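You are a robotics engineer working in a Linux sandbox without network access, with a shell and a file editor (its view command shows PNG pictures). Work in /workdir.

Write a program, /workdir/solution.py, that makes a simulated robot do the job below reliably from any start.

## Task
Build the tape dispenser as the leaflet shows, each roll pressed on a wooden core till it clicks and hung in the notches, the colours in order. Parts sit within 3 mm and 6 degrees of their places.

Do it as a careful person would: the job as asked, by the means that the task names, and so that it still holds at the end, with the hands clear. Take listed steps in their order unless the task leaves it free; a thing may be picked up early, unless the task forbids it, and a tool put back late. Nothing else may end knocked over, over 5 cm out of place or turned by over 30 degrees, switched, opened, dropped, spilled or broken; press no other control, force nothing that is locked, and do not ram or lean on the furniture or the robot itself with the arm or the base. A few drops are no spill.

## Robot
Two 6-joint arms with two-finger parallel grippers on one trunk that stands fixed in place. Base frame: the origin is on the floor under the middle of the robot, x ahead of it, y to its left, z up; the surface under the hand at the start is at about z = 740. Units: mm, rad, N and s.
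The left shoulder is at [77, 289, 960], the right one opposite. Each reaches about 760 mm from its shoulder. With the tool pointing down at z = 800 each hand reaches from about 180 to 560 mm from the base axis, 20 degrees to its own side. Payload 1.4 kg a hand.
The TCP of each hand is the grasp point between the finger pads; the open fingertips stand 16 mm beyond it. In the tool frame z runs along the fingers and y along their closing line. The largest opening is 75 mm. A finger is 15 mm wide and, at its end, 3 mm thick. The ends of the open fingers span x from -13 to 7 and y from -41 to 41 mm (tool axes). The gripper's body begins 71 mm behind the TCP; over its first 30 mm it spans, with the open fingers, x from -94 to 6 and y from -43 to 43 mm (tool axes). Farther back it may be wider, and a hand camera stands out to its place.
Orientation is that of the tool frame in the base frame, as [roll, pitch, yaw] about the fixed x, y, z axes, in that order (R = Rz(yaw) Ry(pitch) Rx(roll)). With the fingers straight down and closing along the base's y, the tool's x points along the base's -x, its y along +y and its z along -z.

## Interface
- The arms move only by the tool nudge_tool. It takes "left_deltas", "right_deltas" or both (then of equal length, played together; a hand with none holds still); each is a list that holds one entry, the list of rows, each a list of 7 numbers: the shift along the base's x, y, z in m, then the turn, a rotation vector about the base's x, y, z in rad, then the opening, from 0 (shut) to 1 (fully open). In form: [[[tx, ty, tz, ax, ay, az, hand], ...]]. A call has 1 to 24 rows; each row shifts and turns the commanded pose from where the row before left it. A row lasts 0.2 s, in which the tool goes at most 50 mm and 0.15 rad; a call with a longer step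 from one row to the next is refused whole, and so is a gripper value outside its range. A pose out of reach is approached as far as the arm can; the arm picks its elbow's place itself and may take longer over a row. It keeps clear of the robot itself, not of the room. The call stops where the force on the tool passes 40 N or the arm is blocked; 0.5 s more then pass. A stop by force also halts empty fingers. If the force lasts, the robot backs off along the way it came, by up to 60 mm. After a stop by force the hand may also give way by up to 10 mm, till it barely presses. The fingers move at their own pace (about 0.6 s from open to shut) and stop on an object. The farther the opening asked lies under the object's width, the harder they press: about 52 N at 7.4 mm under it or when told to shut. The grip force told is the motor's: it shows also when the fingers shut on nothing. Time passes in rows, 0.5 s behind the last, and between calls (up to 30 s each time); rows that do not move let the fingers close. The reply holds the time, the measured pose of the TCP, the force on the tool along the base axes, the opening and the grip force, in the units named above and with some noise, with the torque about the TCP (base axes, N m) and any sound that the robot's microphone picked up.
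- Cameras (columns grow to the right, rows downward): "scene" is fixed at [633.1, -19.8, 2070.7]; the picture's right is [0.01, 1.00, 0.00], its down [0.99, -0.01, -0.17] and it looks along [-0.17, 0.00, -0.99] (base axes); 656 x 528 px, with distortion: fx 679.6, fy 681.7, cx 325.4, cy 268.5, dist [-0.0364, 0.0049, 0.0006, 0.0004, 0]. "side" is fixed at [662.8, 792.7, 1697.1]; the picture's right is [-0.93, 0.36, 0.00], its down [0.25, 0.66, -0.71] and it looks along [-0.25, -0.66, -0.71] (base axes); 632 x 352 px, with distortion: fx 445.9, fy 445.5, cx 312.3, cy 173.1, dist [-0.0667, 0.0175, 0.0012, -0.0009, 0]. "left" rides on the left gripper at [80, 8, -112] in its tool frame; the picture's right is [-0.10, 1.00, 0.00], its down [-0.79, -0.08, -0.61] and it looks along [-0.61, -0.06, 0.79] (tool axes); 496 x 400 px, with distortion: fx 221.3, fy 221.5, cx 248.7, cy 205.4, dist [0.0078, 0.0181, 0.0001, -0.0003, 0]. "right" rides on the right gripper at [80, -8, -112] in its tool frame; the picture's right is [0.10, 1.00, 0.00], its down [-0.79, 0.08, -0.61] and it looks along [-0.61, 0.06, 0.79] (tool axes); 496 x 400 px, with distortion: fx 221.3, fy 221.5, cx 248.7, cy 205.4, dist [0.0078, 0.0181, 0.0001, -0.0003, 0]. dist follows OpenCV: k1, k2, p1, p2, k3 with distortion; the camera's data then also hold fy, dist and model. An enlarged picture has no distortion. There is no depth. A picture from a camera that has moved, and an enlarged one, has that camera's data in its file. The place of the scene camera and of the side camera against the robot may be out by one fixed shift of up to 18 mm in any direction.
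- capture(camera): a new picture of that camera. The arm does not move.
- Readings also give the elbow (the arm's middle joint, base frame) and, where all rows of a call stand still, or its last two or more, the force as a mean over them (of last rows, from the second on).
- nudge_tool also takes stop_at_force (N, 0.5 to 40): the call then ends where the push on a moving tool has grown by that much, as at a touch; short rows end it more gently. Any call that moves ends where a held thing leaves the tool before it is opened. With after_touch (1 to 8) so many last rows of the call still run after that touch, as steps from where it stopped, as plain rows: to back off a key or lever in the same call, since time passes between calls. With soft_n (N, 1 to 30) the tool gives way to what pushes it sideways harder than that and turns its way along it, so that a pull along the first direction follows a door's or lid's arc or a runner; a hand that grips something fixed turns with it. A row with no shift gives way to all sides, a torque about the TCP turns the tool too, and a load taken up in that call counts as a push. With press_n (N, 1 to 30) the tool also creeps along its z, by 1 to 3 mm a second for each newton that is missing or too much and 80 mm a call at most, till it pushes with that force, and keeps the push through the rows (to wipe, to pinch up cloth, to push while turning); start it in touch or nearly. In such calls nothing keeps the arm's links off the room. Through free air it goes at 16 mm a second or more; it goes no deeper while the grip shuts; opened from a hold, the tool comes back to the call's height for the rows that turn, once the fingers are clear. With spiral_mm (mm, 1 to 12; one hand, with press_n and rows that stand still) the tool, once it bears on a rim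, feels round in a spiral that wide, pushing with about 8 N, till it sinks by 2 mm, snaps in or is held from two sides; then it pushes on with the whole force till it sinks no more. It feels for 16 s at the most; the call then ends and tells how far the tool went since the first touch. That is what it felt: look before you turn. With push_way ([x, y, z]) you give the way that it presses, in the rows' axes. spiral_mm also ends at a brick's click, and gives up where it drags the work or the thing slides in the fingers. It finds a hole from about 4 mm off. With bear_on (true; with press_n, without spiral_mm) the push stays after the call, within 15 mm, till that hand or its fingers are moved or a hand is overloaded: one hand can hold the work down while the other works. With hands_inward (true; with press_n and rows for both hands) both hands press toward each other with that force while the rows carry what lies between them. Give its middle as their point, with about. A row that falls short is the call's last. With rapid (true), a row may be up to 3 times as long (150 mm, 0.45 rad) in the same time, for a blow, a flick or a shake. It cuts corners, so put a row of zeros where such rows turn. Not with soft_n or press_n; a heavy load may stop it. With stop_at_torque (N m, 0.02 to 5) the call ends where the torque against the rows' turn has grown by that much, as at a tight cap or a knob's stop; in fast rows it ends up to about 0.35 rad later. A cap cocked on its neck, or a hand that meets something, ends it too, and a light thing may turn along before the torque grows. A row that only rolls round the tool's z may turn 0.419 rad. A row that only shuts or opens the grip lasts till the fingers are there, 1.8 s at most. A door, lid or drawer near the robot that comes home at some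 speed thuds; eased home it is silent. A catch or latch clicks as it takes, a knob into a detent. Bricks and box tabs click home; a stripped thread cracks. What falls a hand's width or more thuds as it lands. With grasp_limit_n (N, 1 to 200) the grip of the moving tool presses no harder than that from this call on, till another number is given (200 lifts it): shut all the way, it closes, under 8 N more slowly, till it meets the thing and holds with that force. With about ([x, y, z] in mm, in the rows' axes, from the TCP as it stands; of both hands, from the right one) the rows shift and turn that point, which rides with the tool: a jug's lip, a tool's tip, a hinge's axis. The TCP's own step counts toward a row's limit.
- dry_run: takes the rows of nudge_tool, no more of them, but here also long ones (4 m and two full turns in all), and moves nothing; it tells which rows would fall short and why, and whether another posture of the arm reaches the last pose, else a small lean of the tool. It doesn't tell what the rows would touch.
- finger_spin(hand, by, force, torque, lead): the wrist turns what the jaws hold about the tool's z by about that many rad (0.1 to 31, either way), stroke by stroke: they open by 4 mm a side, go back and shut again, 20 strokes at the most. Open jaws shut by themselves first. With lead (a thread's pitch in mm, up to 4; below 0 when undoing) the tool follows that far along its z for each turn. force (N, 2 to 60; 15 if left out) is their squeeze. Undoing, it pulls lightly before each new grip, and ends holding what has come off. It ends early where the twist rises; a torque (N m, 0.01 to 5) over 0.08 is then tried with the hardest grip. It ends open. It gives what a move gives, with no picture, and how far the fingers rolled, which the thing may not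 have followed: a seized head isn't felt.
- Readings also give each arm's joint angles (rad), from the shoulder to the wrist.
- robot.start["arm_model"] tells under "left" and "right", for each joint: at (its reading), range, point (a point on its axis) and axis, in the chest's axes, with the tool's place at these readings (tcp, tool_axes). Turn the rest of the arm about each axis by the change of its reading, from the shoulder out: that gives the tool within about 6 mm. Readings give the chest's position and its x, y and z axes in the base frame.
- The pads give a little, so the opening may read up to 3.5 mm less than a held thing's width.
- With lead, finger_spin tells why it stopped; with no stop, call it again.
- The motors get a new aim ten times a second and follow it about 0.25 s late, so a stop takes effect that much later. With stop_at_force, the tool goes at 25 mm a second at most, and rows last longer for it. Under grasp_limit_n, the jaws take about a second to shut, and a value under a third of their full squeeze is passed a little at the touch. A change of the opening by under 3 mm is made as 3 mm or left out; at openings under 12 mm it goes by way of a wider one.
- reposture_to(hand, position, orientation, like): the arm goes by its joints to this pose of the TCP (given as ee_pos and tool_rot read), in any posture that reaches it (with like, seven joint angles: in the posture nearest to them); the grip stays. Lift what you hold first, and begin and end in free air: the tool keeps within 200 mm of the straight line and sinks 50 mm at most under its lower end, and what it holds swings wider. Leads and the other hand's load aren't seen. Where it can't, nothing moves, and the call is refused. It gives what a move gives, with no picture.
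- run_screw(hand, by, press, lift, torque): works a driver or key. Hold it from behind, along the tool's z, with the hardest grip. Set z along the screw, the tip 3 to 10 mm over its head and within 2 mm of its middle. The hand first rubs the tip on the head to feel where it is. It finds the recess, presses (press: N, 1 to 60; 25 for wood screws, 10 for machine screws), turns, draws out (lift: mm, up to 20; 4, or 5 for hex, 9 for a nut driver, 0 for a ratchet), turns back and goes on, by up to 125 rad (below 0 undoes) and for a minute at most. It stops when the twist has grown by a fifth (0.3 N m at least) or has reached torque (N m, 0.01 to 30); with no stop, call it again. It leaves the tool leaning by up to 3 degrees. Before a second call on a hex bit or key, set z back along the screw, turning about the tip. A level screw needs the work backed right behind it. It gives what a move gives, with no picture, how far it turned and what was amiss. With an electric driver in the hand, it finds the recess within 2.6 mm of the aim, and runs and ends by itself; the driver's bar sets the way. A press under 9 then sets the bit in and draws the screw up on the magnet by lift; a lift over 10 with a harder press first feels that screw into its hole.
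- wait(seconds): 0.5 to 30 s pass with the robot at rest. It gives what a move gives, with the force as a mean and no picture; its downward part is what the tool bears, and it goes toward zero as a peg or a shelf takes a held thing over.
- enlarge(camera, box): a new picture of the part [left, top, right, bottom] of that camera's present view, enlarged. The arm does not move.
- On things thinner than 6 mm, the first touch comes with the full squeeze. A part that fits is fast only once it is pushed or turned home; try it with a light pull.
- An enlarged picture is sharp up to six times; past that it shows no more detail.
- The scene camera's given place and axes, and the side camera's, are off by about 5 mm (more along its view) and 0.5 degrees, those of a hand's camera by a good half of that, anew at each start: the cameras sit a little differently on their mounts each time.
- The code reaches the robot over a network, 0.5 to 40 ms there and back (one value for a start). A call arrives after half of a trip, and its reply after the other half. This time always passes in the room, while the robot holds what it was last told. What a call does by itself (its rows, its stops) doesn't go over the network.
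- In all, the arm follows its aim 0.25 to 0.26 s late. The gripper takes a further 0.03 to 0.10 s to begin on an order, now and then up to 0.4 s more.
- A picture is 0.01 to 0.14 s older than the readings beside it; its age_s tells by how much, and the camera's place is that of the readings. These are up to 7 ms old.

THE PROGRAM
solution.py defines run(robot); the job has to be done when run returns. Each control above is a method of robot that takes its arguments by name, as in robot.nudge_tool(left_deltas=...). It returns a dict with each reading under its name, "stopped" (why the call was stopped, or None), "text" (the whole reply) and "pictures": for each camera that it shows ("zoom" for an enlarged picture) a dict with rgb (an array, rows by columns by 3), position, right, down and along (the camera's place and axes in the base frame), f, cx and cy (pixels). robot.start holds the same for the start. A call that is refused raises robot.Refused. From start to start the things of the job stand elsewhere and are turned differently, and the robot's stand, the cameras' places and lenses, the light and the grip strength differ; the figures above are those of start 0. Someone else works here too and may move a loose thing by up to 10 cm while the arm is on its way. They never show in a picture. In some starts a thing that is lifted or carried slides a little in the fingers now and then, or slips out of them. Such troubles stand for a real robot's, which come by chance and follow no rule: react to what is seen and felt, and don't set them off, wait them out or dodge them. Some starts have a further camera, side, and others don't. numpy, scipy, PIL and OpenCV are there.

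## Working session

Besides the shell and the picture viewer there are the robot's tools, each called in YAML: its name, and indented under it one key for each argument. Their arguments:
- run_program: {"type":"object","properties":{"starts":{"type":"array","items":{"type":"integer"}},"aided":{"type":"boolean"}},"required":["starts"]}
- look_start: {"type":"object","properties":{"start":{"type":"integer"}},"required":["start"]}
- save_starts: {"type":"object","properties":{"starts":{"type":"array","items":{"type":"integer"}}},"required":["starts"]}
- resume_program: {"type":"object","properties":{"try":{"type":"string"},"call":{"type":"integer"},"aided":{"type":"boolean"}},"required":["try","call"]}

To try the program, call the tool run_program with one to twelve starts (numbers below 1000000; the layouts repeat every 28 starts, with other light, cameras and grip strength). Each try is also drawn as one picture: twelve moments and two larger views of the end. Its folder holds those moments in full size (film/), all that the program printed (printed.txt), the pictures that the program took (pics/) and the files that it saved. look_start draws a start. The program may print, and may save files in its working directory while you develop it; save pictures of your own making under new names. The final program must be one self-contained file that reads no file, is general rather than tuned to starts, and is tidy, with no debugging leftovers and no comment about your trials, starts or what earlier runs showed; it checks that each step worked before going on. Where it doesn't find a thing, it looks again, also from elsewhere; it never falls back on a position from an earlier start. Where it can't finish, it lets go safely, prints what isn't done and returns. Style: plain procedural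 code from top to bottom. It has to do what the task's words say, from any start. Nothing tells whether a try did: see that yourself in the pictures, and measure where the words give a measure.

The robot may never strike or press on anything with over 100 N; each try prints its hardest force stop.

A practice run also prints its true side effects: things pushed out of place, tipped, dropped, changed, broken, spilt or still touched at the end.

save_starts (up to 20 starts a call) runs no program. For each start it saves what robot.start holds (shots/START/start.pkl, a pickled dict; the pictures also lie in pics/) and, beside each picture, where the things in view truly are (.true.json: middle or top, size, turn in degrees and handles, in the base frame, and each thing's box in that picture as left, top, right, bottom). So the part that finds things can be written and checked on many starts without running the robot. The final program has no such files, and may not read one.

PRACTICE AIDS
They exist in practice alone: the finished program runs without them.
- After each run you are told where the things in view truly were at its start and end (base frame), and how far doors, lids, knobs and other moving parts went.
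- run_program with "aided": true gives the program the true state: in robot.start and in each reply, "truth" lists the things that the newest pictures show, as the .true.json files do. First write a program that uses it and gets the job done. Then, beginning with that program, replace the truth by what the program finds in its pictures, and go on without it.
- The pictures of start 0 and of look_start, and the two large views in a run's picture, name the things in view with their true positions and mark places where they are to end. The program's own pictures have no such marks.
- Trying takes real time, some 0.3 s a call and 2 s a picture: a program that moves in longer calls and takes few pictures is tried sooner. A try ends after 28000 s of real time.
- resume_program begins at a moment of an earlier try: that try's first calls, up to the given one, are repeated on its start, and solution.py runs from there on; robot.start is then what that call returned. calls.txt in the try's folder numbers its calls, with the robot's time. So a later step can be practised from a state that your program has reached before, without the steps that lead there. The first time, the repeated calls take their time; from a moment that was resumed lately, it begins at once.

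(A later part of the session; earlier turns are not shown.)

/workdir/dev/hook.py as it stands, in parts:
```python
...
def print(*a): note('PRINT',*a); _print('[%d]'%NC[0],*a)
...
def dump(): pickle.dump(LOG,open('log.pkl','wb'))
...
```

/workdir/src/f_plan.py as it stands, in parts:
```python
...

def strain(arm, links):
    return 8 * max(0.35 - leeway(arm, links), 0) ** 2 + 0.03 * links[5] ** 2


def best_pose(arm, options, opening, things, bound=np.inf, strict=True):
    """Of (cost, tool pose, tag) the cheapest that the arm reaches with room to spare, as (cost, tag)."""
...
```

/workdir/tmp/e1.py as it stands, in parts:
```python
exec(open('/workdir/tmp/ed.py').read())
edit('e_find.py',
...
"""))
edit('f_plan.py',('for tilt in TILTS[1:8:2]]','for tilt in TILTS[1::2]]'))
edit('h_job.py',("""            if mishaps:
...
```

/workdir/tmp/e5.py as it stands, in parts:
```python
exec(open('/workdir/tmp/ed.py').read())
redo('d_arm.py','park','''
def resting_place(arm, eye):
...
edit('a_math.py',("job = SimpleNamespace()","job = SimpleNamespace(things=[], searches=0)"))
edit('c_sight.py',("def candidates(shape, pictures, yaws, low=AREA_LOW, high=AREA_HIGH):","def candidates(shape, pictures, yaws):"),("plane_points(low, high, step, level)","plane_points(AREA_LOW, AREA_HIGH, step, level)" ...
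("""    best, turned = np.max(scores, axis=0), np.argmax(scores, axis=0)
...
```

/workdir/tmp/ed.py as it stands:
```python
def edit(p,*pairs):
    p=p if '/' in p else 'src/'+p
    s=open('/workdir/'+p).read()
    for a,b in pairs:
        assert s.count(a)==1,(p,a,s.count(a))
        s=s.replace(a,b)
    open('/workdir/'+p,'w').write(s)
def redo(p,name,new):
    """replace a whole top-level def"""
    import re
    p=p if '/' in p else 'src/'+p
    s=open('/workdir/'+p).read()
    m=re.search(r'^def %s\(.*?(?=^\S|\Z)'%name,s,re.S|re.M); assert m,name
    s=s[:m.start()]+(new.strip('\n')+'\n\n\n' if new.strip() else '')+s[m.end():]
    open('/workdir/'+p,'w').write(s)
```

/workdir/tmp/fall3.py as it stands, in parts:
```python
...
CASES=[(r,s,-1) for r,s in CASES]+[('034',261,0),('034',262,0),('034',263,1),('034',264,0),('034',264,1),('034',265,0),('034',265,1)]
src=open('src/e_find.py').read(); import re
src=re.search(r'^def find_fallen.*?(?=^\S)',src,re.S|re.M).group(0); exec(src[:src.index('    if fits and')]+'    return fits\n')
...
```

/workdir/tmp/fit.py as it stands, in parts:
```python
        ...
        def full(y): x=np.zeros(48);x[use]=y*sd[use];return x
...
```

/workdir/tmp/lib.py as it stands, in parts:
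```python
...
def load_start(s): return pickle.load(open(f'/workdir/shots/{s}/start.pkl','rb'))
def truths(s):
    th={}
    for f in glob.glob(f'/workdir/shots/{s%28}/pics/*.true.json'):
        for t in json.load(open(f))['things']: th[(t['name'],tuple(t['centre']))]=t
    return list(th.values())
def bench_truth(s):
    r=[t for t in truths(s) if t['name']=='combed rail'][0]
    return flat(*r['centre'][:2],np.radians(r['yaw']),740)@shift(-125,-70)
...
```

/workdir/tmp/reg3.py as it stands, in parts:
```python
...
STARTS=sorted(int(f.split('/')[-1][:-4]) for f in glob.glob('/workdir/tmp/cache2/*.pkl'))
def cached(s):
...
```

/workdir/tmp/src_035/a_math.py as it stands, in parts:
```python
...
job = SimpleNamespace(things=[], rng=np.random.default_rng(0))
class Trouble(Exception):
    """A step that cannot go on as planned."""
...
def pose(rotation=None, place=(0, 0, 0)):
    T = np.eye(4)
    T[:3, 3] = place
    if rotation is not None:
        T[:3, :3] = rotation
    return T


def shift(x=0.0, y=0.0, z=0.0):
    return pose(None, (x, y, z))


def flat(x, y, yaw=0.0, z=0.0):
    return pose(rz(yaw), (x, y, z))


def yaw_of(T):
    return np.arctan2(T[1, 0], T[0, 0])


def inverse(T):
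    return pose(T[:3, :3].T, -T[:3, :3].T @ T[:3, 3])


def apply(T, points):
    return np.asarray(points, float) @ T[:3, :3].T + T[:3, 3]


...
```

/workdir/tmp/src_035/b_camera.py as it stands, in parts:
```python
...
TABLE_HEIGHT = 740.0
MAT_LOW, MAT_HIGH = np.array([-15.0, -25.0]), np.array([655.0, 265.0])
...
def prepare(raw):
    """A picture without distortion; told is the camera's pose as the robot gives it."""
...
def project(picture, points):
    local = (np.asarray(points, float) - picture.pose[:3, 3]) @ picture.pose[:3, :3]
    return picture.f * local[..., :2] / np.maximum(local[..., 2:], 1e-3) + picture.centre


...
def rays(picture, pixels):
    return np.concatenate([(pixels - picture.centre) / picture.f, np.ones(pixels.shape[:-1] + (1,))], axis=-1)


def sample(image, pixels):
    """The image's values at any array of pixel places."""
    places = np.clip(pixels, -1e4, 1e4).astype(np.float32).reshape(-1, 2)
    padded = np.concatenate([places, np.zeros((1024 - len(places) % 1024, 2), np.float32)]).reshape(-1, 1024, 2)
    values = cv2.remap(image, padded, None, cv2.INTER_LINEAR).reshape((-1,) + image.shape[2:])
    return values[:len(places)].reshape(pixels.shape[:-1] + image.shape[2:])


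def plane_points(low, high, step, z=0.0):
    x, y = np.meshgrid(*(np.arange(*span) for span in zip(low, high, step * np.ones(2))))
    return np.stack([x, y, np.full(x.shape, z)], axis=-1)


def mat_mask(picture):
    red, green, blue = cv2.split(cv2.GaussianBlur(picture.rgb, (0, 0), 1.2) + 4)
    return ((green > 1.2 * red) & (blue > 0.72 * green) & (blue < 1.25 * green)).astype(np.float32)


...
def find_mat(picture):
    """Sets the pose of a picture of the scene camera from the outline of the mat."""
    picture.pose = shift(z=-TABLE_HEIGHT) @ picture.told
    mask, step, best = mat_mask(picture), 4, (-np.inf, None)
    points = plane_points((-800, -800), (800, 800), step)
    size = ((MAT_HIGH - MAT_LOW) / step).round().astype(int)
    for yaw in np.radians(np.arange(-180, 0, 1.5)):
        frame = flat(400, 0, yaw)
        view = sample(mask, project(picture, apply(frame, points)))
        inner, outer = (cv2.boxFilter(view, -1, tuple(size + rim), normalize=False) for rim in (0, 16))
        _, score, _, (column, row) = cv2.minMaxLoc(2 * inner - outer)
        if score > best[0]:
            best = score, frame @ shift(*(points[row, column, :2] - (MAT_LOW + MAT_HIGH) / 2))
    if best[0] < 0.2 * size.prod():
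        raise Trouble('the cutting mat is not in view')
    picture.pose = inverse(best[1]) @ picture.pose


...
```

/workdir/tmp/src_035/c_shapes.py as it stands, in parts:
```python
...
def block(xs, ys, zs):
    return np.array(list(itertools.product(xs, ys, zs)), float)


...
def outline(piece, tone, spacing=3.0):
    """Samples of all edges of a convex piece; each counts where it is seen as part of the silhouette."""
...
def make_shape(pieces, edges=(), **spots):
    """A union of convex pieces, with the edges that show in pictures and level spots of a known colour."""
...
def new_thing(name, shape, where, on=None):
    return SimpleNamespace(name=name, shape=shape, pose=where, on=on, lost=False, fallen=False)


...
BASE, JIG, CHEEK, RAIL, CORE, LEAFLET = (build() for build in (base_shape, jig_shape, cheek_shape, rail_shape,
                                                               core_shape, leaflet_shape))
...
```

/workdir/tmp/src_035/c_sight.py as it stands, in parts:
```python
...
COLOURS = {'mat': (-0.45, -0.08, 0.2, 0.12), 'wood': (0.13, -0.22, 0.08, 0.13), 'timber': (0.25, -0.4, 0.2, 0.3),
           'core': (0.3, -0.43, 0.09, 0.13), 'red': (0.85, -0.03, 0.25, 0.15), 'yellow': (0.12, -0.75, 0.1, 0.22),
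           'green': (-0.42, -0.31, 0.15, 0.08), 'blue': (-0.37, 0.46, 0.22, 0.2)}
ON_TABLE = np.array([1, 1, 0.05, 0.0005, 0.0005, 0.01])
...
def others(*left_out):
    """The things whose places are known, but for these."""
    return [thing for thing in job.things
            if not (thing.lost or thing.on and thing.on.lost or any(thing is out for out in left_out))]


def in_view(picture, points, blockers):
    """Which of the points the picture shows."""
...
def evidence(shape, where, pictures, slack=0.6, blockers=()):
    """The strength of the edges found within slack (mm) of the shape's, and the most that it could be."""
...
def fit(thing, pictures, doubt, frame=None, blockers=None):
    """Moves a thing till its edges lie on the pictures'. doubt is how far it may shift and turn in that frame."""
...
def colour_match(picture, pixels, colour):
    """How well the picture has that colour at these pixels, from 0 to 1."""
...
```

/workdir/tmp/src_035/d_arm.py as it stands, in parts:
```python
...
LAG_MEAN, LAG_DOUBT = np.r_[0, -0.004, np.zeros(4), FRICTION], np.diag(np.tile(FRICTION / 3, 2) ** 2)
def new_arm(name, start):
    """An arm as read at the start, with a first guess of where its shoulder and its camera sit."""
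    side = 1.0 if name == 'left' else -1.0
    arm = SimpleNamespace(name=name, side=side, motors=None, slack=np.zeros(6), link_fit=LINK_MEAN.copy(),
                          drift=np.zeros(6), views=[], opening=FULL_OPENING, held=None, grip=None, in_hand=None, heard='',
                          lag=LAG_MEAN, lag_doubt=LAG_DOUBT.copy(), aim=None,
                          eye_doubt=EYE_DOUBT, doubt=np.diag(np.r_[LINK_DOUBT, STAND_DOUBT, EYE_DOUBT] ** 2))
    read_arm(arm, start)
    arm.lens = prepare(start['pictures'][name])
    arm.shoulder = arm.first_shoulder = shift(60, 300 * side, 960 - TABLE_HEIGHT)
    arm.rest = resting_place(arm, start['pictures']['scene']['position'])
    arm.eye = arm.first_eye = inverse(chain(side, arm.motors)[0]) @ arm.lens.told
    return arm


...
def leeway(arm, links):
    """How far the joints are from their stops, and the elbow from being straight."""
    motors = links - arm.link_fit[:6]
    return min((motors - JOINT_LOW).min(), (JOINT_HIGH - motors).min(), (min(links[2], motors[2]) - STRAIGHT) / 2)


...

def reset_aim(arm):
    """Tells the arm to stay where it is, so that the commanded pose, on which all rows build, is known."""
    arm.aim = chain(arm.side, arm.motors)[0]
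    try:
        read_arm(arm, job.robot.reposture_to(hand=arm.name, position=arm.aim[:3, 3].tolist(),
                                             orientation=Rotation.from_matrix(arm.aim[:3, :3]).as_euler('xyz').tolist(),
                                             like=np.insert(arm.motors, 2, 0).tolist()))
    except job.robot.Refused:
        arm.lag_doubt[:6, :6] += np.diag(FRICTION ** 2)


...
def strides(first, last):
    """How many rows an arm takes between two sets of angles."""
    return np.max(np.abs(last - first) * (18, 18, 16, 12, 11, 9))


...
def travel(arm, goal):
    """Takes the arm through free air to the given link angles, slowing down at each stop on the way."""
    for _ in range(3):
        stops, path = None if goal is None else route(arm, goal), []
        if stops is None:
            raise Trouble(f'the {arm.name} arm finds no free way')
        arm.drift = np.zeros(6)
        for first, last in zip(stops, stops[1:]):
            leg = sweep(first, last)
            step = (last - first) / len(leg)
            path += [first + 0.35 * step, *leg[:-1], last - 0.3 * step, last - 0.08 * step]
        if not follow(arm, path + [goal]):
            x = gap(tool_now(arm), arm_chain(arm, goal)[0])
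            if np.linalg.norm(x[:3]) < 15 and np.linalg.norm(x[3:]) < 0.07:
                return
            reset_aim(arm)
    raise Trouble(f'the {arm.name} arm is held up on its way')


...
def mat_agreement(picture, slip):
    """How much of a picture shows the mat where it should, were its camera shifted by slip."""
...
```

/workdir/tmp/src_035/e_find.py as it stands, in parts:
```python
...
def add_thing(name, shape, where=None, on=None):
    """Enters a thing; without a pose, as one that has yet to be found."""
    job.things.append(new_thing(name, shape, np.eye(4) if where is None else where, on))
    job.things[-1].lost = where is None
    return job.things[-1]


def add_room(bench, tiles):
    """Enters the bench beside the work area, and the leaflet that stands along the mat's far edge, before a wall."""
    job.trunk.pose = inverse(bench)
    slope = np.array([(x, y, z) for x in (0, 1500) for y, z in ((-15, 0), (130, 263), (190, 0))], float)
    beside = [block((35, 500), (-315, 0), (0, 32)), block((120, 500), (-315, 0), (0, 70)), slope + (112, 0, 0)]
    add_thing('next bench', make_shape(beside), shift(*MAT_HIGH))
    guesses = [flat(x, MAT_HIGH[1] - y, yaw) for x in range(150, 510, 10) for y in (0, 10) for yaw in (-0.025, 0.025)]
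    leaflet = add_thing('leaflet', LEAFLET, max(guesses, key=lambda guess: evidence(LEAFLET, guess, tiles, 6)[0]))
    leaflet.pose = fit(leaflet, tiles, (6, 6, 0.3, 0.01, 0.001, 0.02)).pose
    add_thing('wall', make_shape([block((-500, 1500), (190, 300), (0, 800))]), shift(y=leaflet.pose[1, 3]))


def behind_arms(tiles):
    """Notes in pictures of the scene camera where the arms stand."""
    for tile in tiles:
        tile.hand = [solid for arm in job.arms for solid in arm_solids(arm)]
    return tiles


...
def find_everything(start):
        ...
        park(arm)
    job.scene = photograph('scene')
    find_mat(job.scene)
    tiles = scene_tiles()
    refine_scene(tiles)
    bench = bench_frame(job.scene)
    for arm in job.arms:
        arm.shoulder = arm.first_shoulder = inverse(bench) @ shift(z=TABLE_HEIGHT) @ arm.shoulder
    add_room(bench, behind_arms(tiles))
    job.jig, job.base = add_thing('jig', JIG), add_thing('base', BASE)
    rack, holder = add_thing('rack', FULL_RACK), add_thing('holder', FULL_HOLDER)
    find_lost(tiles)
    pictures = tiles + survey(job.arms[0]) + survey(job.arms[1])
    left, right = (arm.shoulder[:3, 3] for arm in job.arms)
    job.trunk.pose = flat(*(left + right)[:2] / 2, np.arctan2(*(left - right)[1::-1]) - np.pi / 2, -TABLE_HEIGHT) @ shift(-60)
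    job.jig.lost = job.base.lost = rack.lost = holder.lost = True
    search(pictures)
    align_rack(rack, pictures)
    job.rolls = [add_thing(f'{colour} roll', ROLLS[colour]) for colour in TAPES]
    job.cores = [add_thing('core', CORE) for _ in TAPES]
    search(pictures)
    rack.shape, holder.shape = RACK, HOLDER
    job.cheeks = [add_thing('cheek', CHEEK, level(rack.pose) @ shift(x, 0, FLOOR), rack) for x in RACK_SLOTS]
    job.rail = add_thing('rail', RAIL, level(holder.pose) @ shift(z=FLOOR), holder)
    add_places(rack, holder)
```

```bash
cd /workdir/tmp; cat > mat2.py <<'E'
exec(open('reg3.py').read())
import os
def variants(picture):
    picture.pose = shift(z=-TABLE_HEIGHT) @ picture.told
    mask, step = mat_mask(picture), 4
    bright=((picture.rgb.max(2)>110)*(1-mask)).astype('f4')
    points = plane_points((-800, -800), (800, 800), step)
    size = ((MAT_HIGH - MAT_LOW) / step).round().astype(int); best={}
    for yaw in np.radians(np.r_[-141:-128:1.5,-96:-83:1.5]):
        frame = flat(400, 0, yaw); px=project(picture, apply(frame, points))
        view = sample(mask, px); b=sample(bright,px)
        box=lambda v,r: cv2.boxFilter(v, -1, tuple(size + r), normalize=False)
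        i,o,c,c8,o8,bi=box(view,0),box(view,16),box(view,-16),box(view,-8),box(view,8),box(b,0)
        for k,sc in dict(old=2*i-o,band=3*i-c-o,band8=3*i-c8-o,half=2.5*i-.5*c8-o,br=2*i-o-.3*bi,both=3*i-c8-o-.3*bi,both2=4*i-c8-2*o-.5*bi).items():
            _, score, _, (column, row) = cv2.minMaxLoc(sc)
            if score > best.get(k,(-1e9,))[0]: best[k] = score, frame @ shift(*(points[row, column, :2] - (MAT_LOW + MAT_HIGH) / 2))
    return {k:v[1] for k,v in best.items()}
R={}
def do(name,pic,s):
    B=bench_truth(s); V=variants(pic); mid=(*(MAT_LOW+MAT_HIGH)/2,0)
    e={k:apply(inverse(B)@v,np.array(mid))[:2]-mid[:2] for k,v in V.items()}; R[name]=e
    m=np.median(list(e.values()),axis=0)
    if max(np.abs(x-m).max() for x in e.values())>11: print(name,' '.join('%s %s'%(k,x.round().astype(int)) for k,x in e.items()),flush=True)
for s in STARTS:
    c=pickle.load(open(f'cache2/{s}.pkl','rb')); p=[e['pic'] for e in c['log'] if e['kind']=='scene'][0]; p.rgb=cv2.imdecode(p.rgb,1)[...,::-1].astype('f4')
    do(f'parked{s}',p,s)
for s in sorted(int(x) for x in os.listdir('../shots')):
    do(f'start{s}',prepare(load_start(s)['pictures']['scene']),s)
pickle.dump(R,open('mat2.pkl','wb'))
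for k in next(iter(R.values())):
    for kind in('parked','start'):
        E=np.array([np.abs(e[k]).max() for n,e in R.items() if n.startswith(kind)]); print(k,kind,len(E),'median %.1f'%np.median(E),'>25:',(E>25).sum(),'>35:',(E>35).sum())
E
python mat2.py | sed 's/  */ /g'
```

```text
parked114 old [-18 4] band [-2 4] band8 [-22 4] half [-18 4] br [-18 4] both [-22 4] both2 [-22 4]
parked115 old [ -4 -10] band [ 4 -10] band8 [ 8 -10] half [ 8 -10] br [ 4 -10] both [ 8 -10] both2 [ 8 -10]
parked128 old [-3 15] band [ 9 15] band8 [13 15] half [13 15] br [-3 15] both [13 15] both2 [13 15]
parked172 old [2 8] band [-6 8] band8 [18 8] half [18 8] br [18 8] both [18 8] both2 [18 8]
parked176 old [-10 20] band [-14 20] band8 [ 2 20] half [ 2 20] br [ 2 20] both [ 2 20] both2 [ 2 20]
parked195 old [1 3] band [ 5 17] band8 [9 3] half [9 3] br [1 3] both [9 3] both2 [9 3]
parked199 old [-17 -7] band [ 0 -2] band8 [ 0 -2] half [ 0 -2] br [-1 -7] both [-24 -6] both2 [-24 -6]
parked227 old [ -8 -10] band [ 0 -10] band8 [ 4 -10] half [ 4 -10] br [ 0 -10] both [ 4 -10] both2 [ 4 -10]
parked230 old [-9 5] band [-1 5] band8 [3 5] half [-1 5] br [-13 5] both [3 5] both2 [-1 5]
parked240 old [-15 12] band [-4 17] band8 [-3 13] half [-3 13] br [-19 12] both [-3 13] both2 [-3 13]
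parked250 old [ 2 -6] band [10 -6] band8 [14 -6] half [14 -6] br [10 -6] both [14 -6] both2 [14 -6]
parked260 old [-2 0] band [-6 0] band8 [10 0] half [10 0] br [10 0] both [10 0] both2 [10 0]
parked325 old [ 0 -10] band [ 0 -10] band8 [-12 -10] half [-12 -10] br [-12 -10] both [-12 -10] both2 [-12 -10]
parked1008 old [-56 2] band [-8 2] band8 [-8 2] half [-8 2] br [-8 2] both [-8 2] both2 [-8 2]
start8 old [-2 -4] band [14 -4] band8 [18 -4] half [14 -4] br [14 -4] both [18 -4] both2 [18 -4]
start21 old [-9 5] band [7 5] band8 [7 5] half [7 5] br [-5 5] both [7 5] both2 [7 5]
start412 old [-6 2] band [4 7] band8 [6 6] half [6 6] br [8 7] both [8 7] both2 [8 7]
start414 old [-10 -8] band [ 2 -8] band8 [ 2 -8] half [ 2 -8] br [ 2 -8] both [ 2 -8] both2 [ 2 -8]
start428 old [-6 0] band [6 0] band8 [6 0] half [6 0] br [6 0] both [6 0] both2 [6 0]
start429 old [ -2 -10] band [10 -6] band8 [ 10 -11] half [ 10 -11] br [ 10 -10] both [ 10 -11] both2 [ 10 -11]
start434 old [-14 0] band [-2 0] band8 [-2 0] half [-2 0] br [-6 0] both [-2 0] both2 [-2 0]
start436 old [-15 -9] band [-15 -9] band8 [-19 -13] half [-19 -9] br [ 1 -9] both [-19 -13] both2 [-15 -13]
start440 old [-16 23] band [-4 23] band8 [-4 23] half [-4 23] br [-4 23] both [-4 23] both2 [-4 23]
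start444 old [-6 14] band [ 6 14] band8 [ 6 14] half [ 6 14] br [ 6 14] both [ 6 14] both2 [ 6 14]
start447 old [5 3] band [ 6 25] band8 [9 3] half [9 3] br [9 3] both [9 3] both2 [9 3]
start450 old [-2 0] band [10 4] band8 [10 4] half [10 0] br [10 0] both [10 4] both2 [10 0]
start451 old [-32 -2] band [-16 2] band8 [-16 2] half [-16 -2] br [-16 -2] both [-16 -2] both2 [-16 -2]
start456 old [ 2 -4] band [2 0] band8 [-18 0] half [2 0] br [ 2 -4] both [-18 0] both2 [ 2 -4]
old parked 82 median 12.1 >25: 2 >35: 2
old start 88 median 12.1 >25: 6 >35: 0
band parked 82 median 12.5 >25: 1 >35: 1
band start 88 median 12.7 >25: 5 >35: 0
band8 parked 82 median 12.4 >25: 1 >35: 1
band8 start 88 median 12.3 >25: 5 >35: 0
half parked 82 median 12.4 >25: 1 >35: 1
half start 88 median 12.1 >25: 5 >35: 0
br parked 82 median 12.5 >25: 1 >35: 1
br start 88 median 12.3 >25: 5 >35: 0
both parked 82 median 12.8 >25: 1 >35: 1
both start 88 median 12.3 >25: 5 >35: 0
both2 parked 82 median 12.8 >25: 1 >35: 1
both2 start 88 median 12.3 >25: 5 >35: 0
```

```bash
cd /workdir/tmp; cat > mat3.py <<'E'
src=open('mat2.py').read(); exec(src[:src.index('R={}')])
R={}; mid=np.array((*(MAT_LOW+MAT_HIGH)/2,0))
for s in STARTS:
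    T,P,true,th=cached(s); good=job.scene.pose.copy()
    if s==1008: good=shift(-50)@good
    V=variants(job.scene); told=job.scene.pose
    def err(v):
        rough=inverse(v)@told; p=SimpleNamespace(**vars(job.scene)); p.pose=rough
        way=rays(p,project(p,mid))@good[:3,:3].T; return (good[:3,3]-way*good[2,3]/way[2]-mid)[:2]
    R[s]={k:err(v) for k,v in V.items()}
    if max(np.abs(x).max() for x in R[s].values())>11: print(s,' '.join('%s %s'%(k,x.round().astype(int)) for k,x in R[s].items()),flush=True)
for k in next(iter(R.values())):
    E=np.array([np.abs(e[k]).max() for e in R.values()]); print(k,len(E),'median %.1f'%np.median(E),'max',np.sort(E)[-4:].round())
M=pickle.load(open('mat2.pkl','rb')); print([(n,e['both'].round()) for n,e in M.items() if np.abs(e['both']).max()>25])
E
python mat3.py | sed 's/  */ /g'
```

```text
114 old [-12 2] band [4 2] band8 [-16 2] half [-12 2] br [-12 2] both [-16 2] both2 [-16 2]
172 old [-4 3] band [-12 3] band8 [12 3] half [12 3] br [12 3] both [12 3] both2 [12 3]
176 old [-7 0] band [-11 0] band8 [5 0] half [5 0] br [5 0] both [5 0] both2 [5 0]
195 old [-8 1] band [-4 15] band8 [0 1] half [0 1] br [-8 1] both [0 1] both2 [0 1]
199 old [-11 0] band [6 5] band8 [6 5] half [6 5] br [5 0] both [-18 1] both2 [-18 1]
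230 old [-7 2] band [1 2] band8 [5 2] half [1 2] br [-11 2] both [5 2] both2 [1 2]
240 old [-8 0] band [4 4] band8 [4 0] half [4 0] br [-12 0] both [4 0] both2 [4 0]
325 old [1 3] band [1 3] band8 [-11 3] half [-11 3] br [-11 3] both [-11 3] both2 [-11 3]
1008 old [-48 3] band [0 3] band8 [0 3] half [0 3] br [0 3] both [0 3] both2 [0 3]
old 82 median 3.6 max [10. 11. 12. 48.]
band 82 median 3.3 max [11. 11. 12. 15.]
band8 82 median 3.5 max [11. 11. 12. 16.]
half 82 median 3.3 max [11. 11. 12. 12.]
br 82 median 3.2 max [11. 12. 12. 12.]
both 82 median 3.5 max [11. 12. 16. 18.]
both2 82 median 3.3 max [11. 12. 16. 18.]
[('parked155', array([40., 18.])), ('start15', array([20., 30.])), ('start422', array([18., 28.])), ('start424', array([26., 16.])), ('start432', array([-27., -5.])), ('start448', array([12., 26.]))]
```

```bash
cd /workdir; python - <<'E'
exec(open('/workdir/tmp/ed.py').read())
edit('b_camera.py',("""        inner, outer = (cv2.boxFilter(view, -1, tuple(size + rim), normalize=False) for rim in (0, 16))
        _, score, _, (column, row) = cv2.minMaxLoc(2 * inner - outer)
""","""        inner, whole, outer = (cv2.boxFilter(view, -1, tuple(size + rim), normalize=False) for rim in (-8, 0, 16))
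        _, score, _, (column, row) = cv2.minMaxLoc(whole + 0.5 * (whole - inner) - (outer - whole))
"""),('''"""Sets the pose of a picture of the scene camera from the outline of the mat."""''','''"""Sets the pose of a picture of the scene camera from the mat; green counts most just inside its outline."""'''))
E
cd tmp; cat > leaf3.py <<'E'
exec(open('reg3.py').read())
R={}
def leaf(pics,ys=(0,10),slack=6):
    guesses = [flat(x, MAT_HIGH[1] - y, yaw) for x in range(150, 510, 10) for y in ys for yaw in (-0.02, 0.02)]
    sc=np.array([evidence(LEAFLET, guess, pics, slack,others())[0] for guess in guesses]); g=guesses[int(np.argmax(sc))]
    far=max(v for v,q in zip(sc,guesses) if abs(q[0,3]-g[0,3])>25)
    f=fit(new_thing('',LEAFLET,g), pics, (6, 6, 0.3, 0.01, 0.001, 0.02)); return f.pose,far/sc.max(),f.score
for s in STARTS:
    T,P,true,th=cached(s)
    if s==1008:
        true=shift(-50)@true
        job.things=[job.trunk]
        print([ (x,[round(mat_agreement(p,shift(x))) for p in P[:5]+P[8:13]]) for x in (0,-50,50)])
        for p in P: p.pose=shift(-50)@p.pose
    if true is None: true=inverse(bench_truth(s))@[flat(*t['centre'][:2],np.radians(t['yaw']),740)@shift(0,-96.5) for t in truths(s)+truths(3) if t['name']=='leaflet'][0] if False else None
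    R[s]={}
    for k,pics in dict(tiles=T,scene=[job.scene],both=[job.scene]+T).items():
        p,ratio,score=leaf(pics); R[s][k]=(p,ratio,score,true)
    print(s,' '.join('%s %s %.2f %.2f'%(k,(p[:2,3]-(0 if true is None else true[:2,3])).round().astype(int),r,sc) for k,(p,r,sc,_) in R[s].items()),flush=True) if max(v[1] for v in R[s].values())>.9 or s==1008 else None
pickle.dump(R,open('leaf3.pkl','wb'))
for k in R[1008]:
    E=np.array([v[k][0][:2,3]-v[k][3][:2,3] for v in R.values() if v[k][3] is not None]); print(k,len(E),'mean',np.median(E,axis=0),'worst',np.sort(np.abs(E-np.median(E,axis=0)).max(1))[-5:],'ratio',np.sort([v[k][1] for v in R.values()])[-5:])
E
time python leaf3.py
```

```text
113 tiles [3 3] 0.92 0.85 scene [3 3] 0.86 0.74 both [3 3] 0.91 0.83
161 tiles [-3  0] 0.93 0.83 scene [199   3] 0.98 0.39 both [-3  0] 0.93 0.84
172 tiles [3 0] 0.91 0.71 scene [-3  1] 0.94 0.74 both [3 0] 0.93 0.70
197 tiles [2 3] 0.87 0.85 scene [2 3] 0.90 0.77 both [2 3] 0.87 0.84
202 tiles [-4  0] 0.90 0.85 scene [-4  1] 0.93 0.71 both [-4  0] 0.91 0.85
227 tiles [-5 -1] 0.97 0.84 scene [-7  0] 0.98 0.74 both [-6 -1] 0.97 0.85
234 tiles [ 14 -11] 0.96 0.66 scene [194   8] 0.99 0.47 both [-5  0] 0.95 0.85
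237 tiles [-6  1] 0.94 0.85 scene [-6  1] 0.86 0.70 both [-7  1] 0.93 0.85
240 tiles [2 0] 0.92 0.83 scene [3 0] 0.95 0.78 both [2 0] 0.92 0.84
253 tiles [4 5] 0.90 0.81 scene [4 5] 0.77 0.74 both [4 5] 0.88 0.82
262 tiles [ 19 -11] 0.93 0.80 scene [-9  1] 0.90 0.77 both [ 19 -11] 0.95 0.78
264 tiles [201   9] 0.99 0.47 scene [196  11] 0.91 0.51 both [194  11] 0.98 0.51
281 tiles [4 3] 0.95 0.83 scene [4 3] 0.87 0.75 both [4 3] 0.93 0.81
286 tiles [-5  1] 0.93 0.86 scene [-6  1] 0.88 0.76 both [-6  2] 0.91 0.81
[(0, [94, -96, -38, -177, 3, 76, -88, -13, 187, -89]), (-50, [128, -20, 149, -111, 54, 92, -8, 28, 231, -61]), (50, [60, -163, -62, -307, -43, 64, -161, -52, 110, -140])]
1008 tiles [-82   3] 0.94 0.69 scene [-3  3] 0.89 0.63 both [-83   3] 0.94 0.66
tiles 82 mean [3.68 4.07] worst [ 15.55  17.04  17.66  85.58 196.88] ratio [0.94 0.95 0.96 0.97 0.99]
scene 82 mean [3.6  3.78] worst [ 10.28  12.47 190.74 192.79 195.33] ratio [0.94 0.95 0.98 0.98 0.99]
both 82 mean [3.91 4.23] worst [ 11.49  15.52  17.28  87.19 189.88] ratio [0.94 0.95 0.95 0.97 0.98]
real	7m47.860s
user	8m24.162s
sys	0m5.023s
```

```bash
cd /workdir/tmp; cat > leaf4.py <<'E'
exec(open('reg3.py').read())
COLOURS['paper']=(0.0,0.0,0.08,0.1)
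def profile(pictures):
    xs=np.arange(-60,720,5.)
    spots=np.array([(x,MAT_HIGH[1]-4+0.555*z,z) for x in xs for z in range(10,80,10)],float)
    tot=np.zeros(len(spots)); w=np.full(len(spots),0.05)
    for p in pictures:
        px=project(p,spots); shown=in_view(p,spots,others())&(sample(p.rgb,px).max(1)>50)
        tot+=shown*(colour_match(p,px,'paper')-0.25); w+=shown
    return xs,(tot/w).reshape(len(xs),-1).mean(1)
rows=[];R={}
for s in STARTS:
    T,P,true,th=cached(s)
    if s==1008:
        true=shift(-50)@true
        for p in P: p.pose=shift(-50)@p.pose
    R[s]=[]
    for pics in (T,P,T+P):
        xs,pr=profile(pics); sc=np.convolve(pr,np.ones(85),'same'); x=xs[np.argmax(sc)]; R[s].append(x-true[0,3])
        if pics is not P or True: rows.append((s,pr,true[0,3]))
    if np.abs(R[s]).max()>14: print(s,np.round(R[s]),flush=True)
E=np.array(list(R.values())); print(np.median(E,axis=0),np.sort(np.abs(E),axis=0)[-4:])
im=np.zeros((len(rows)*4,156*6,3),'u1')
for i,(s,pr,t) in enumerate(rows):
    im[4*i:4*i+4]=np.repeat(np.clip(np.c_[pr*0,pr*400,-pr*1000],0,255),6,axis=0)[None]
    for e in(-210,210): im[4*i:4*i+4,int((t+e+60)/5*6)+3]=255
cv2.imwrite('a.png',im)
E
time python leaf4.py
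```

```text
112 [  -2. -127. -127.]
113 [   2. -128. -123.]
114 [  -3. -133. -133.]
115 [ -49. -134. -129.]
116 [   0. -130.    0.]
119 [  -7. -132. -127.]
121 [   2. -133. -128.]
128 [   1. -129. -129.]
129 [  -4. -134.   -4.]
145 [  -2. -132. -127.]
146 [-134.    1. -129.]
148 [  -3. -138. -133.]
154 [   1. -139. -129.]
155 [ -69. -134. -129.]
158 [   0. -130. -130.]
160 [  -5. -130. -130.]
161 [  -5. -135. -125.]
162 [   1. -129. -129.]
163 [  -5. -130.    0.]
168 [  -3. -138. -128.]
169 [   2. -128. -123.]
171 [   1. -134. -129.]
172 [  -4. -129. -129.]
175 [  -2. -132.   -2.]
176 [-138. -138. -138.]
180 [-139. -134. -134.]
192 [   0. -130. -130.]
193 [  -5. -130. -130.]
194 [   0. -130.    0.]
195 [   0. -130. -130.]
196 [   3. -157. -157.]
197 [   2. -128. -123.]
198 [  -5. -135. -130.]
200 [   5. -135. -135.]
201 [   3. -132. -132.]
202 [  -9. -129. -129.]
225 [   2. -128. -113.]
227 [  -9. -129. -134.]
228 [   0. -135. -130.]
229 [   3. -132. -127.]
231 [  -4. -134. -134.]
232 [  -3. -143. -133.]
233 [   2. -133. -133.]
235 [  -4. -129. -129.]
238 [   1. -134. -129.]
239 [   0. -130. -130.]
240 [   1. -134. -134.]
241 [   1. -134.    1.]
242 [   1. -129. -124.]
249 [   1. -129.    1.]
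250 [   0. -130.    0.]
253 [   2. -128. -123.]
255 [   1. -134. -129.]
260 [-138. -133. -133.]
261 [   2. -133. -128.]
262 [ -10. -130. -130.]
263 [  -4. -129. -129.]
264 [  -4. -134.   -4.]
265 [   1. -129.    1.]
280 [  -4. -134. -129.]
281 [   2. -128. -113.]
283 [   1. -134.    1.]
291 [-129. -129. -129.]
292 [-134. -134. -134.]
294 [ -49. -134. -134.]
299 [   0. -130. -130.]
302 [ -49. -129. -129.]
306 [   0. -130. -130.]
313 [   3. -132. -127.]
320 [  -4. -134.   -4.]
322 [   1. -129. -129.]
325 [  -4. -134.    1.]
348 [-139. -134. -139.]
[   0.03 -129.96 -129.02] [[137.71 137.87 134.65]
 [137.73 139.36 137.73]
 [138.89 142.71 139.05]
 [139.05 156.82 156.82]]
real	4m31.045s
user	4m32.930s
sys	0m6.623s
```

View /workdir/tmp/a.png

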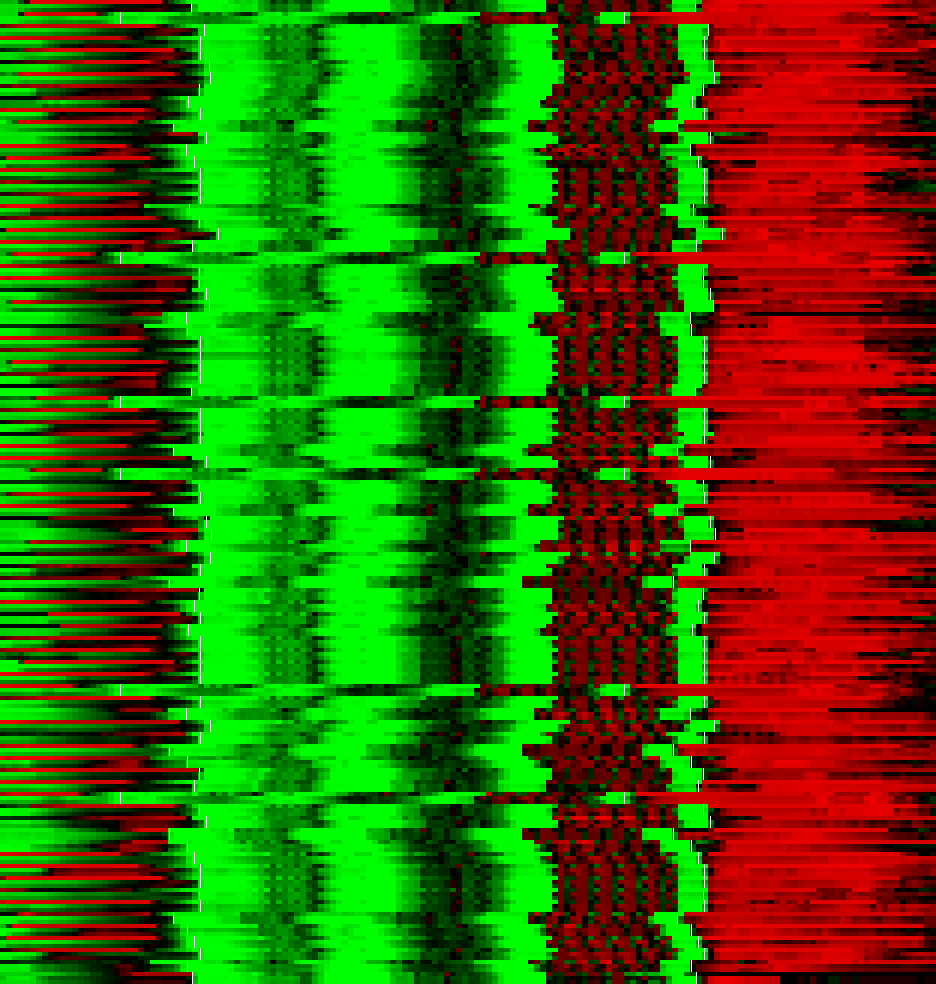

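```bash
cd /workdir; python - <<'E'
exec(open('/workdir/tmp/ed.py').read())
edit('c_sight.py',("'green': (-0.42, -0.31, 0.15, 0.08), 'blue': (-0.37, 0.46, 0.22, 0.2)}","'green': (-0.42, -0.31, 0.15, 0.08), 'blue': (-0.37, 0.46, 0.22, 0.2), 'paper': (0, 0, 0.08, 0.1)}"))
redo('e_find.py','add_room','''def add_room():
    """Enters the next bench, the wall, and the leaflet that leans back from the far edge of the mat."""
    slope = np.array([(x, y, z) for x in (0, 1500) for y, z in ((-15, 0), (130, 263), (190, 0))], float)
    beside = [block((35, 500), (-315, 0), (0, 32)), block((120, 500), (-315, 0), (0, 70)), slope + (112, 0, 0)]
    add_thing('next bench', make_shape(beside), shift(*MAT_HIGH))
    add_thing('wall', make_shape([block((-1000, 1000), (185, 300), (0, 800))]), shift(*MAT_HIGH))
    job.leaflet = add_thing('leaflet', LEAFLET, shift(MAT_HIGH[0] / 2, MAT_HIGH[1]))


def find_leaflet(pictures):
    """Places the leaflet by its right margin, the last strip of paper along the mat's far edge, and by its outline."""
    xs = np.arange(MAT_HIGH[0] / 2, MAT_HIGH[0] - 20, 5)
    spots = np.array([(x, MAT_HIGH[1] - 4 + 0.555 * z, z) for x in xs for z in range(10, 80, 10)])
    paper, looks = 0.0, 0.05
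    for picture in pictures:
        pixels = project(picture, spots)
        shown = in_view(picture, spots, others(job.leaflet)) & (sample(picture.rgb, pixels).max(1) > 50)
        paper, looks = paper + shown * colour_match(picture, pixels, 'paper'), looks + shown
    white = gaussian_filter1d((paper / looks).reshape(len(xs), -1).mean(1), 1) > 0.4
    if white.any():
        job.leaflet.pose = shift(xs[white][-1] + 3 - LEAFLET.corners[:, 0].max(), MAT_HIGH[1] - 4)
        job.leaflet.pose = fit(job.leaflet, pictures, (5, 5, 0.3, 0.01, 0.001, 0.02)).pose
''')
edit('e_find.py',("""    add_room(bench, behind_arms(tiles))
""","""    job.trunk.pose = inverse(bench)
    add_room()
    find_leaflet(behind_arms(tiles))
"""),("""    job.jig.lost = job.base.lost = rack.lost = holder.lost = True
""","""    find_leaflet(pictures)
    job.jig.lost = job.base.lost = rack.lost = holder.lost = True
"""))
E
cd tmp; cat > leaf5.py <<'E'
exec(open('reg3.py').read())
R={}
for s in STARTS[int(sys.argv[1])::2]:
    T,P,true,th=cached(s)
    if s==1008:
        true=shift(-50)@true
        for p in P: p.pose=shift(-50)@p.pose
    add_room(); R[s]=[]
    for pics in (T,T+P):
        find_leaflet(pics); end=apply(job.leaflet.pose,np.array([210.,0,0]))-apply(true,np.array([210.,0,0])); R[s]+=[*end[:2],np.degrees(yaw_of(job.leaflet.pose)-yaw_of(true))]
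    if np.abs(R[s]).max()>11: print(s,np.round(R[s]),flush=True)
E=np.array(list(R.values())); print(np.median(E,axis=0),E.std(0),np.sort(np.abs(E),axis=0)[-2:])
E
(python leaf5.py 0 & python leaf5.py 1; wait)
```

```text
146 [30.  3. -0. -0.  0. -0.]
[ 4.23  3.4  -0.12  0.38  1.03 -0.05] [3.86 2.6  0.27 0.96 1.77 0.31] [[6.64 7.73 0.52 2.9  4.59 0.7 ]
 [8.6  7.84 1.06 3.95 7.45 0.99]]
[ 4.08  3.26 -0.1   0.33  0.84 -0.03] [5.92 2.73 0.37 0.47 1.25 0.27] [[10.6   7.49  0.68  1.24  3.8   0.59]
 [29.56 10.01  1.98  1.43  3.97  0.67]]
```

```bash
cd /workdir; grep -h "send .*\(stopped\|reach\|leant\|blocked\)" runs/03[0-6]*/debug.txt | sed 's/.*w [0-9.]* //' | sed 's/[0-9]\+/N/g' | cut -c1-110 | sort | uniq -c | sort -rn | head -20; grep -l "send .*\(stopped\|reach\|leant\|blocked\)" runs/03[0-6]*/debug.txt | tr '\n' ' '; grep -h "PRINT mishap" runs/03[0-15]*/debug.txt | sed 's/\(red\|green\|blue\|yellow\) //' | sort | uniq -c | sort -rn
```

```text
      3 (left hand): the held thing left the tool; the commanded pose is now the measured one'] tcp [N. N.  N.]
      2 (right hand): the held thing left the tool; the commanded pose is now the measured one'] tcp [N. N.  N.]
      1 (row N: the arm would meet the robot's body; short by N.N mm and N.N rad)
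      1 (row N: the arm can't take that pose from this posture; short by N.N mm and N.N rad)
      1 (left hand): the arm was blocked; the commanded pose is now the measured one
runs/031_start249/debug.txt runs/032_start235/debug.txt runs/034_start261/debug.txt runs/035_start292/debug.txt runs/035_start299/debug.txt runs/035_start302/debug.txt       5 PRINT mishap: the core is not where it was
      5 PRINT mishap: the cheek has moved
      4 PRINT mishap: the roll is not where it was
      4 PRINT mishap: not found: core
      3 PRINT mishap: the base is not in the right hand
      2 PRINT mishap: the roll cannot be handed over
      2 PRINT mishap: the fingers do not get round the cheek
      2 PRINT mishap: the base is not where it was
      1 PRINT mishap: the cheek is not where it was
```

```bash
cd /workdir; for f in runs/031_start249 runs/032_start235 runs/034_start261 runs/035_start302; do echo == $f; grep -B4 -A3 "send .*\(robot's body\|that pose\|blocked\)" $f/debug.txt | grep -v "fit " | cut -c1-230; done; grep -c "not found: core" runs/03[0-6]*/debug.txt | grep -v ":0"
```

```text
== runs/031_start249
    sight 423 left n=0 jump [0.0 -0.0 0.0 | -0.0 0.0 0.0] tcp [233.8  12.3 195. ] w 34.0
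      send 431 r lag [-60 795  72 187 507 422] F [1 0 1] w 66.4 right hand out of reach, approached as far as the arm can: row 12 (row 12: the arm would meet the robot's body; short by 5.0 mm and 0.017 rad)
    sight 433 left n=0 jump [0.0 -0.0 0.0 | -0.0 0.0 0.0] tcp [222.6  17.6 189.1] w 16.0
== runs/032_start235
PRINT mishap: not found: cheek
look_again   (call 779, t 1481, real 1531)
search   (call 787, t 1489, real 1540)
    sight 791 left n=736 jump [0.0 -0.3 -0.4 | -0.1 -0.0 0.0] tcp [104.4  39.7 166.6] w 75.0
      send 794 l lag [-199 -335  666 -460   32  224] F [0 0 0] w 75.0 left hand out of reach, approached as far as the arm can: row 1 (row 1: the arm can't take that pose from this posture; short by 9.0 mm and 0.017 rad)
    sight 796 left n=639 jump [-0.5 0.1 -0.0 | 0.0 0.1 -0.0] tcp [ 47.3 -42.4 147.9] w 75.0
    sight 801 right n=752 jump [-0.8 -0.6 -0.1 | -0.0 0.1 0.2] tcp [583.9 231.1 136.1] w 75.0
    sight 807 left n=1243 jump [0.4 -0.2 -0.5 | -0.1 -0.1 -0.0] tcp [110.7  66.6 176.7] w 75.0
== runs/034_start261
== runs/035_start302
   -> [1.7 0.7 -0.7 | 0.4 -0.1 -0.3] F [-0. -0.  8.]
  bear_down left 15  (call 369, t 626, real 1627)
   -> [0.3 -0.7 -4.9 | 0.0 -0.1 -0.2] F [-3.  4. 17.]
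  bear_down left 25  (call 370, t 629, real 1629)
      send 372 l lag [  0 186  68 131  20   0] F [ 2 -4  0] w 46.5 heard: snap | stopped in row 12 (left hand): the arm was blocked; the commanded pose is now the measured one
   -> [1.3 0.5 -0.8 | 1.0 -0.4 -0.2] F [ 2. -4.  0.]
    sight 375 left n=359 jump [-0.7 0.2 -0.0 | -0.0 0.0 0.1] tcp [528.  205.3  79.1] w 46.5
runs/030_start199/debug.txt:4
runs/034_start260/debug.txt:1
```

```bash
cd /workdir; python - <<'E'
exec(open('/workdir/tmp/ed.py').read())
edit('d_arm.py',("""            reset_aim(arm)
    raise Trouble(f'the {arm.name} arm is held up on its way')""","""            reset_aim(arm)
        elif 'stopped in row' in arm.heard:
            arm.shunned.append(goal)
            break
    raise Trouble(f'the {arm.name} arm is held up on its way')"""),
("lag=LAG_MEAN, lag_doubt=LAG_DOUBT.copy(), aim=None,","lag=LAG_MEAN, lag_doubt=LAG_DOUBT.copy(), aim=None, shunned=[],"),
('''"""Takes the arm through free air to the given link angles, slowing down at each stop on the way."""''','''"""Takes the arm through free air to the given link angles; if it meets something, they are shunned from then on."""'''))
redo('f_plan.py','strain','''def strain(arm, links):
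    """The cost of a posture: near the joints' stops, twisted, or like one that the arm could not get to."""
    shunned = sum(strides(links, other) < 7 for other in arm.shunned)
    return 8 * max(0.35 - leeway(arm, links), 0) ** 2 + 0.03 * links[5] ** 2 + 2 * shunned
''')
E
./mk.sh dev/hook.py
```

```text
(no output)
```

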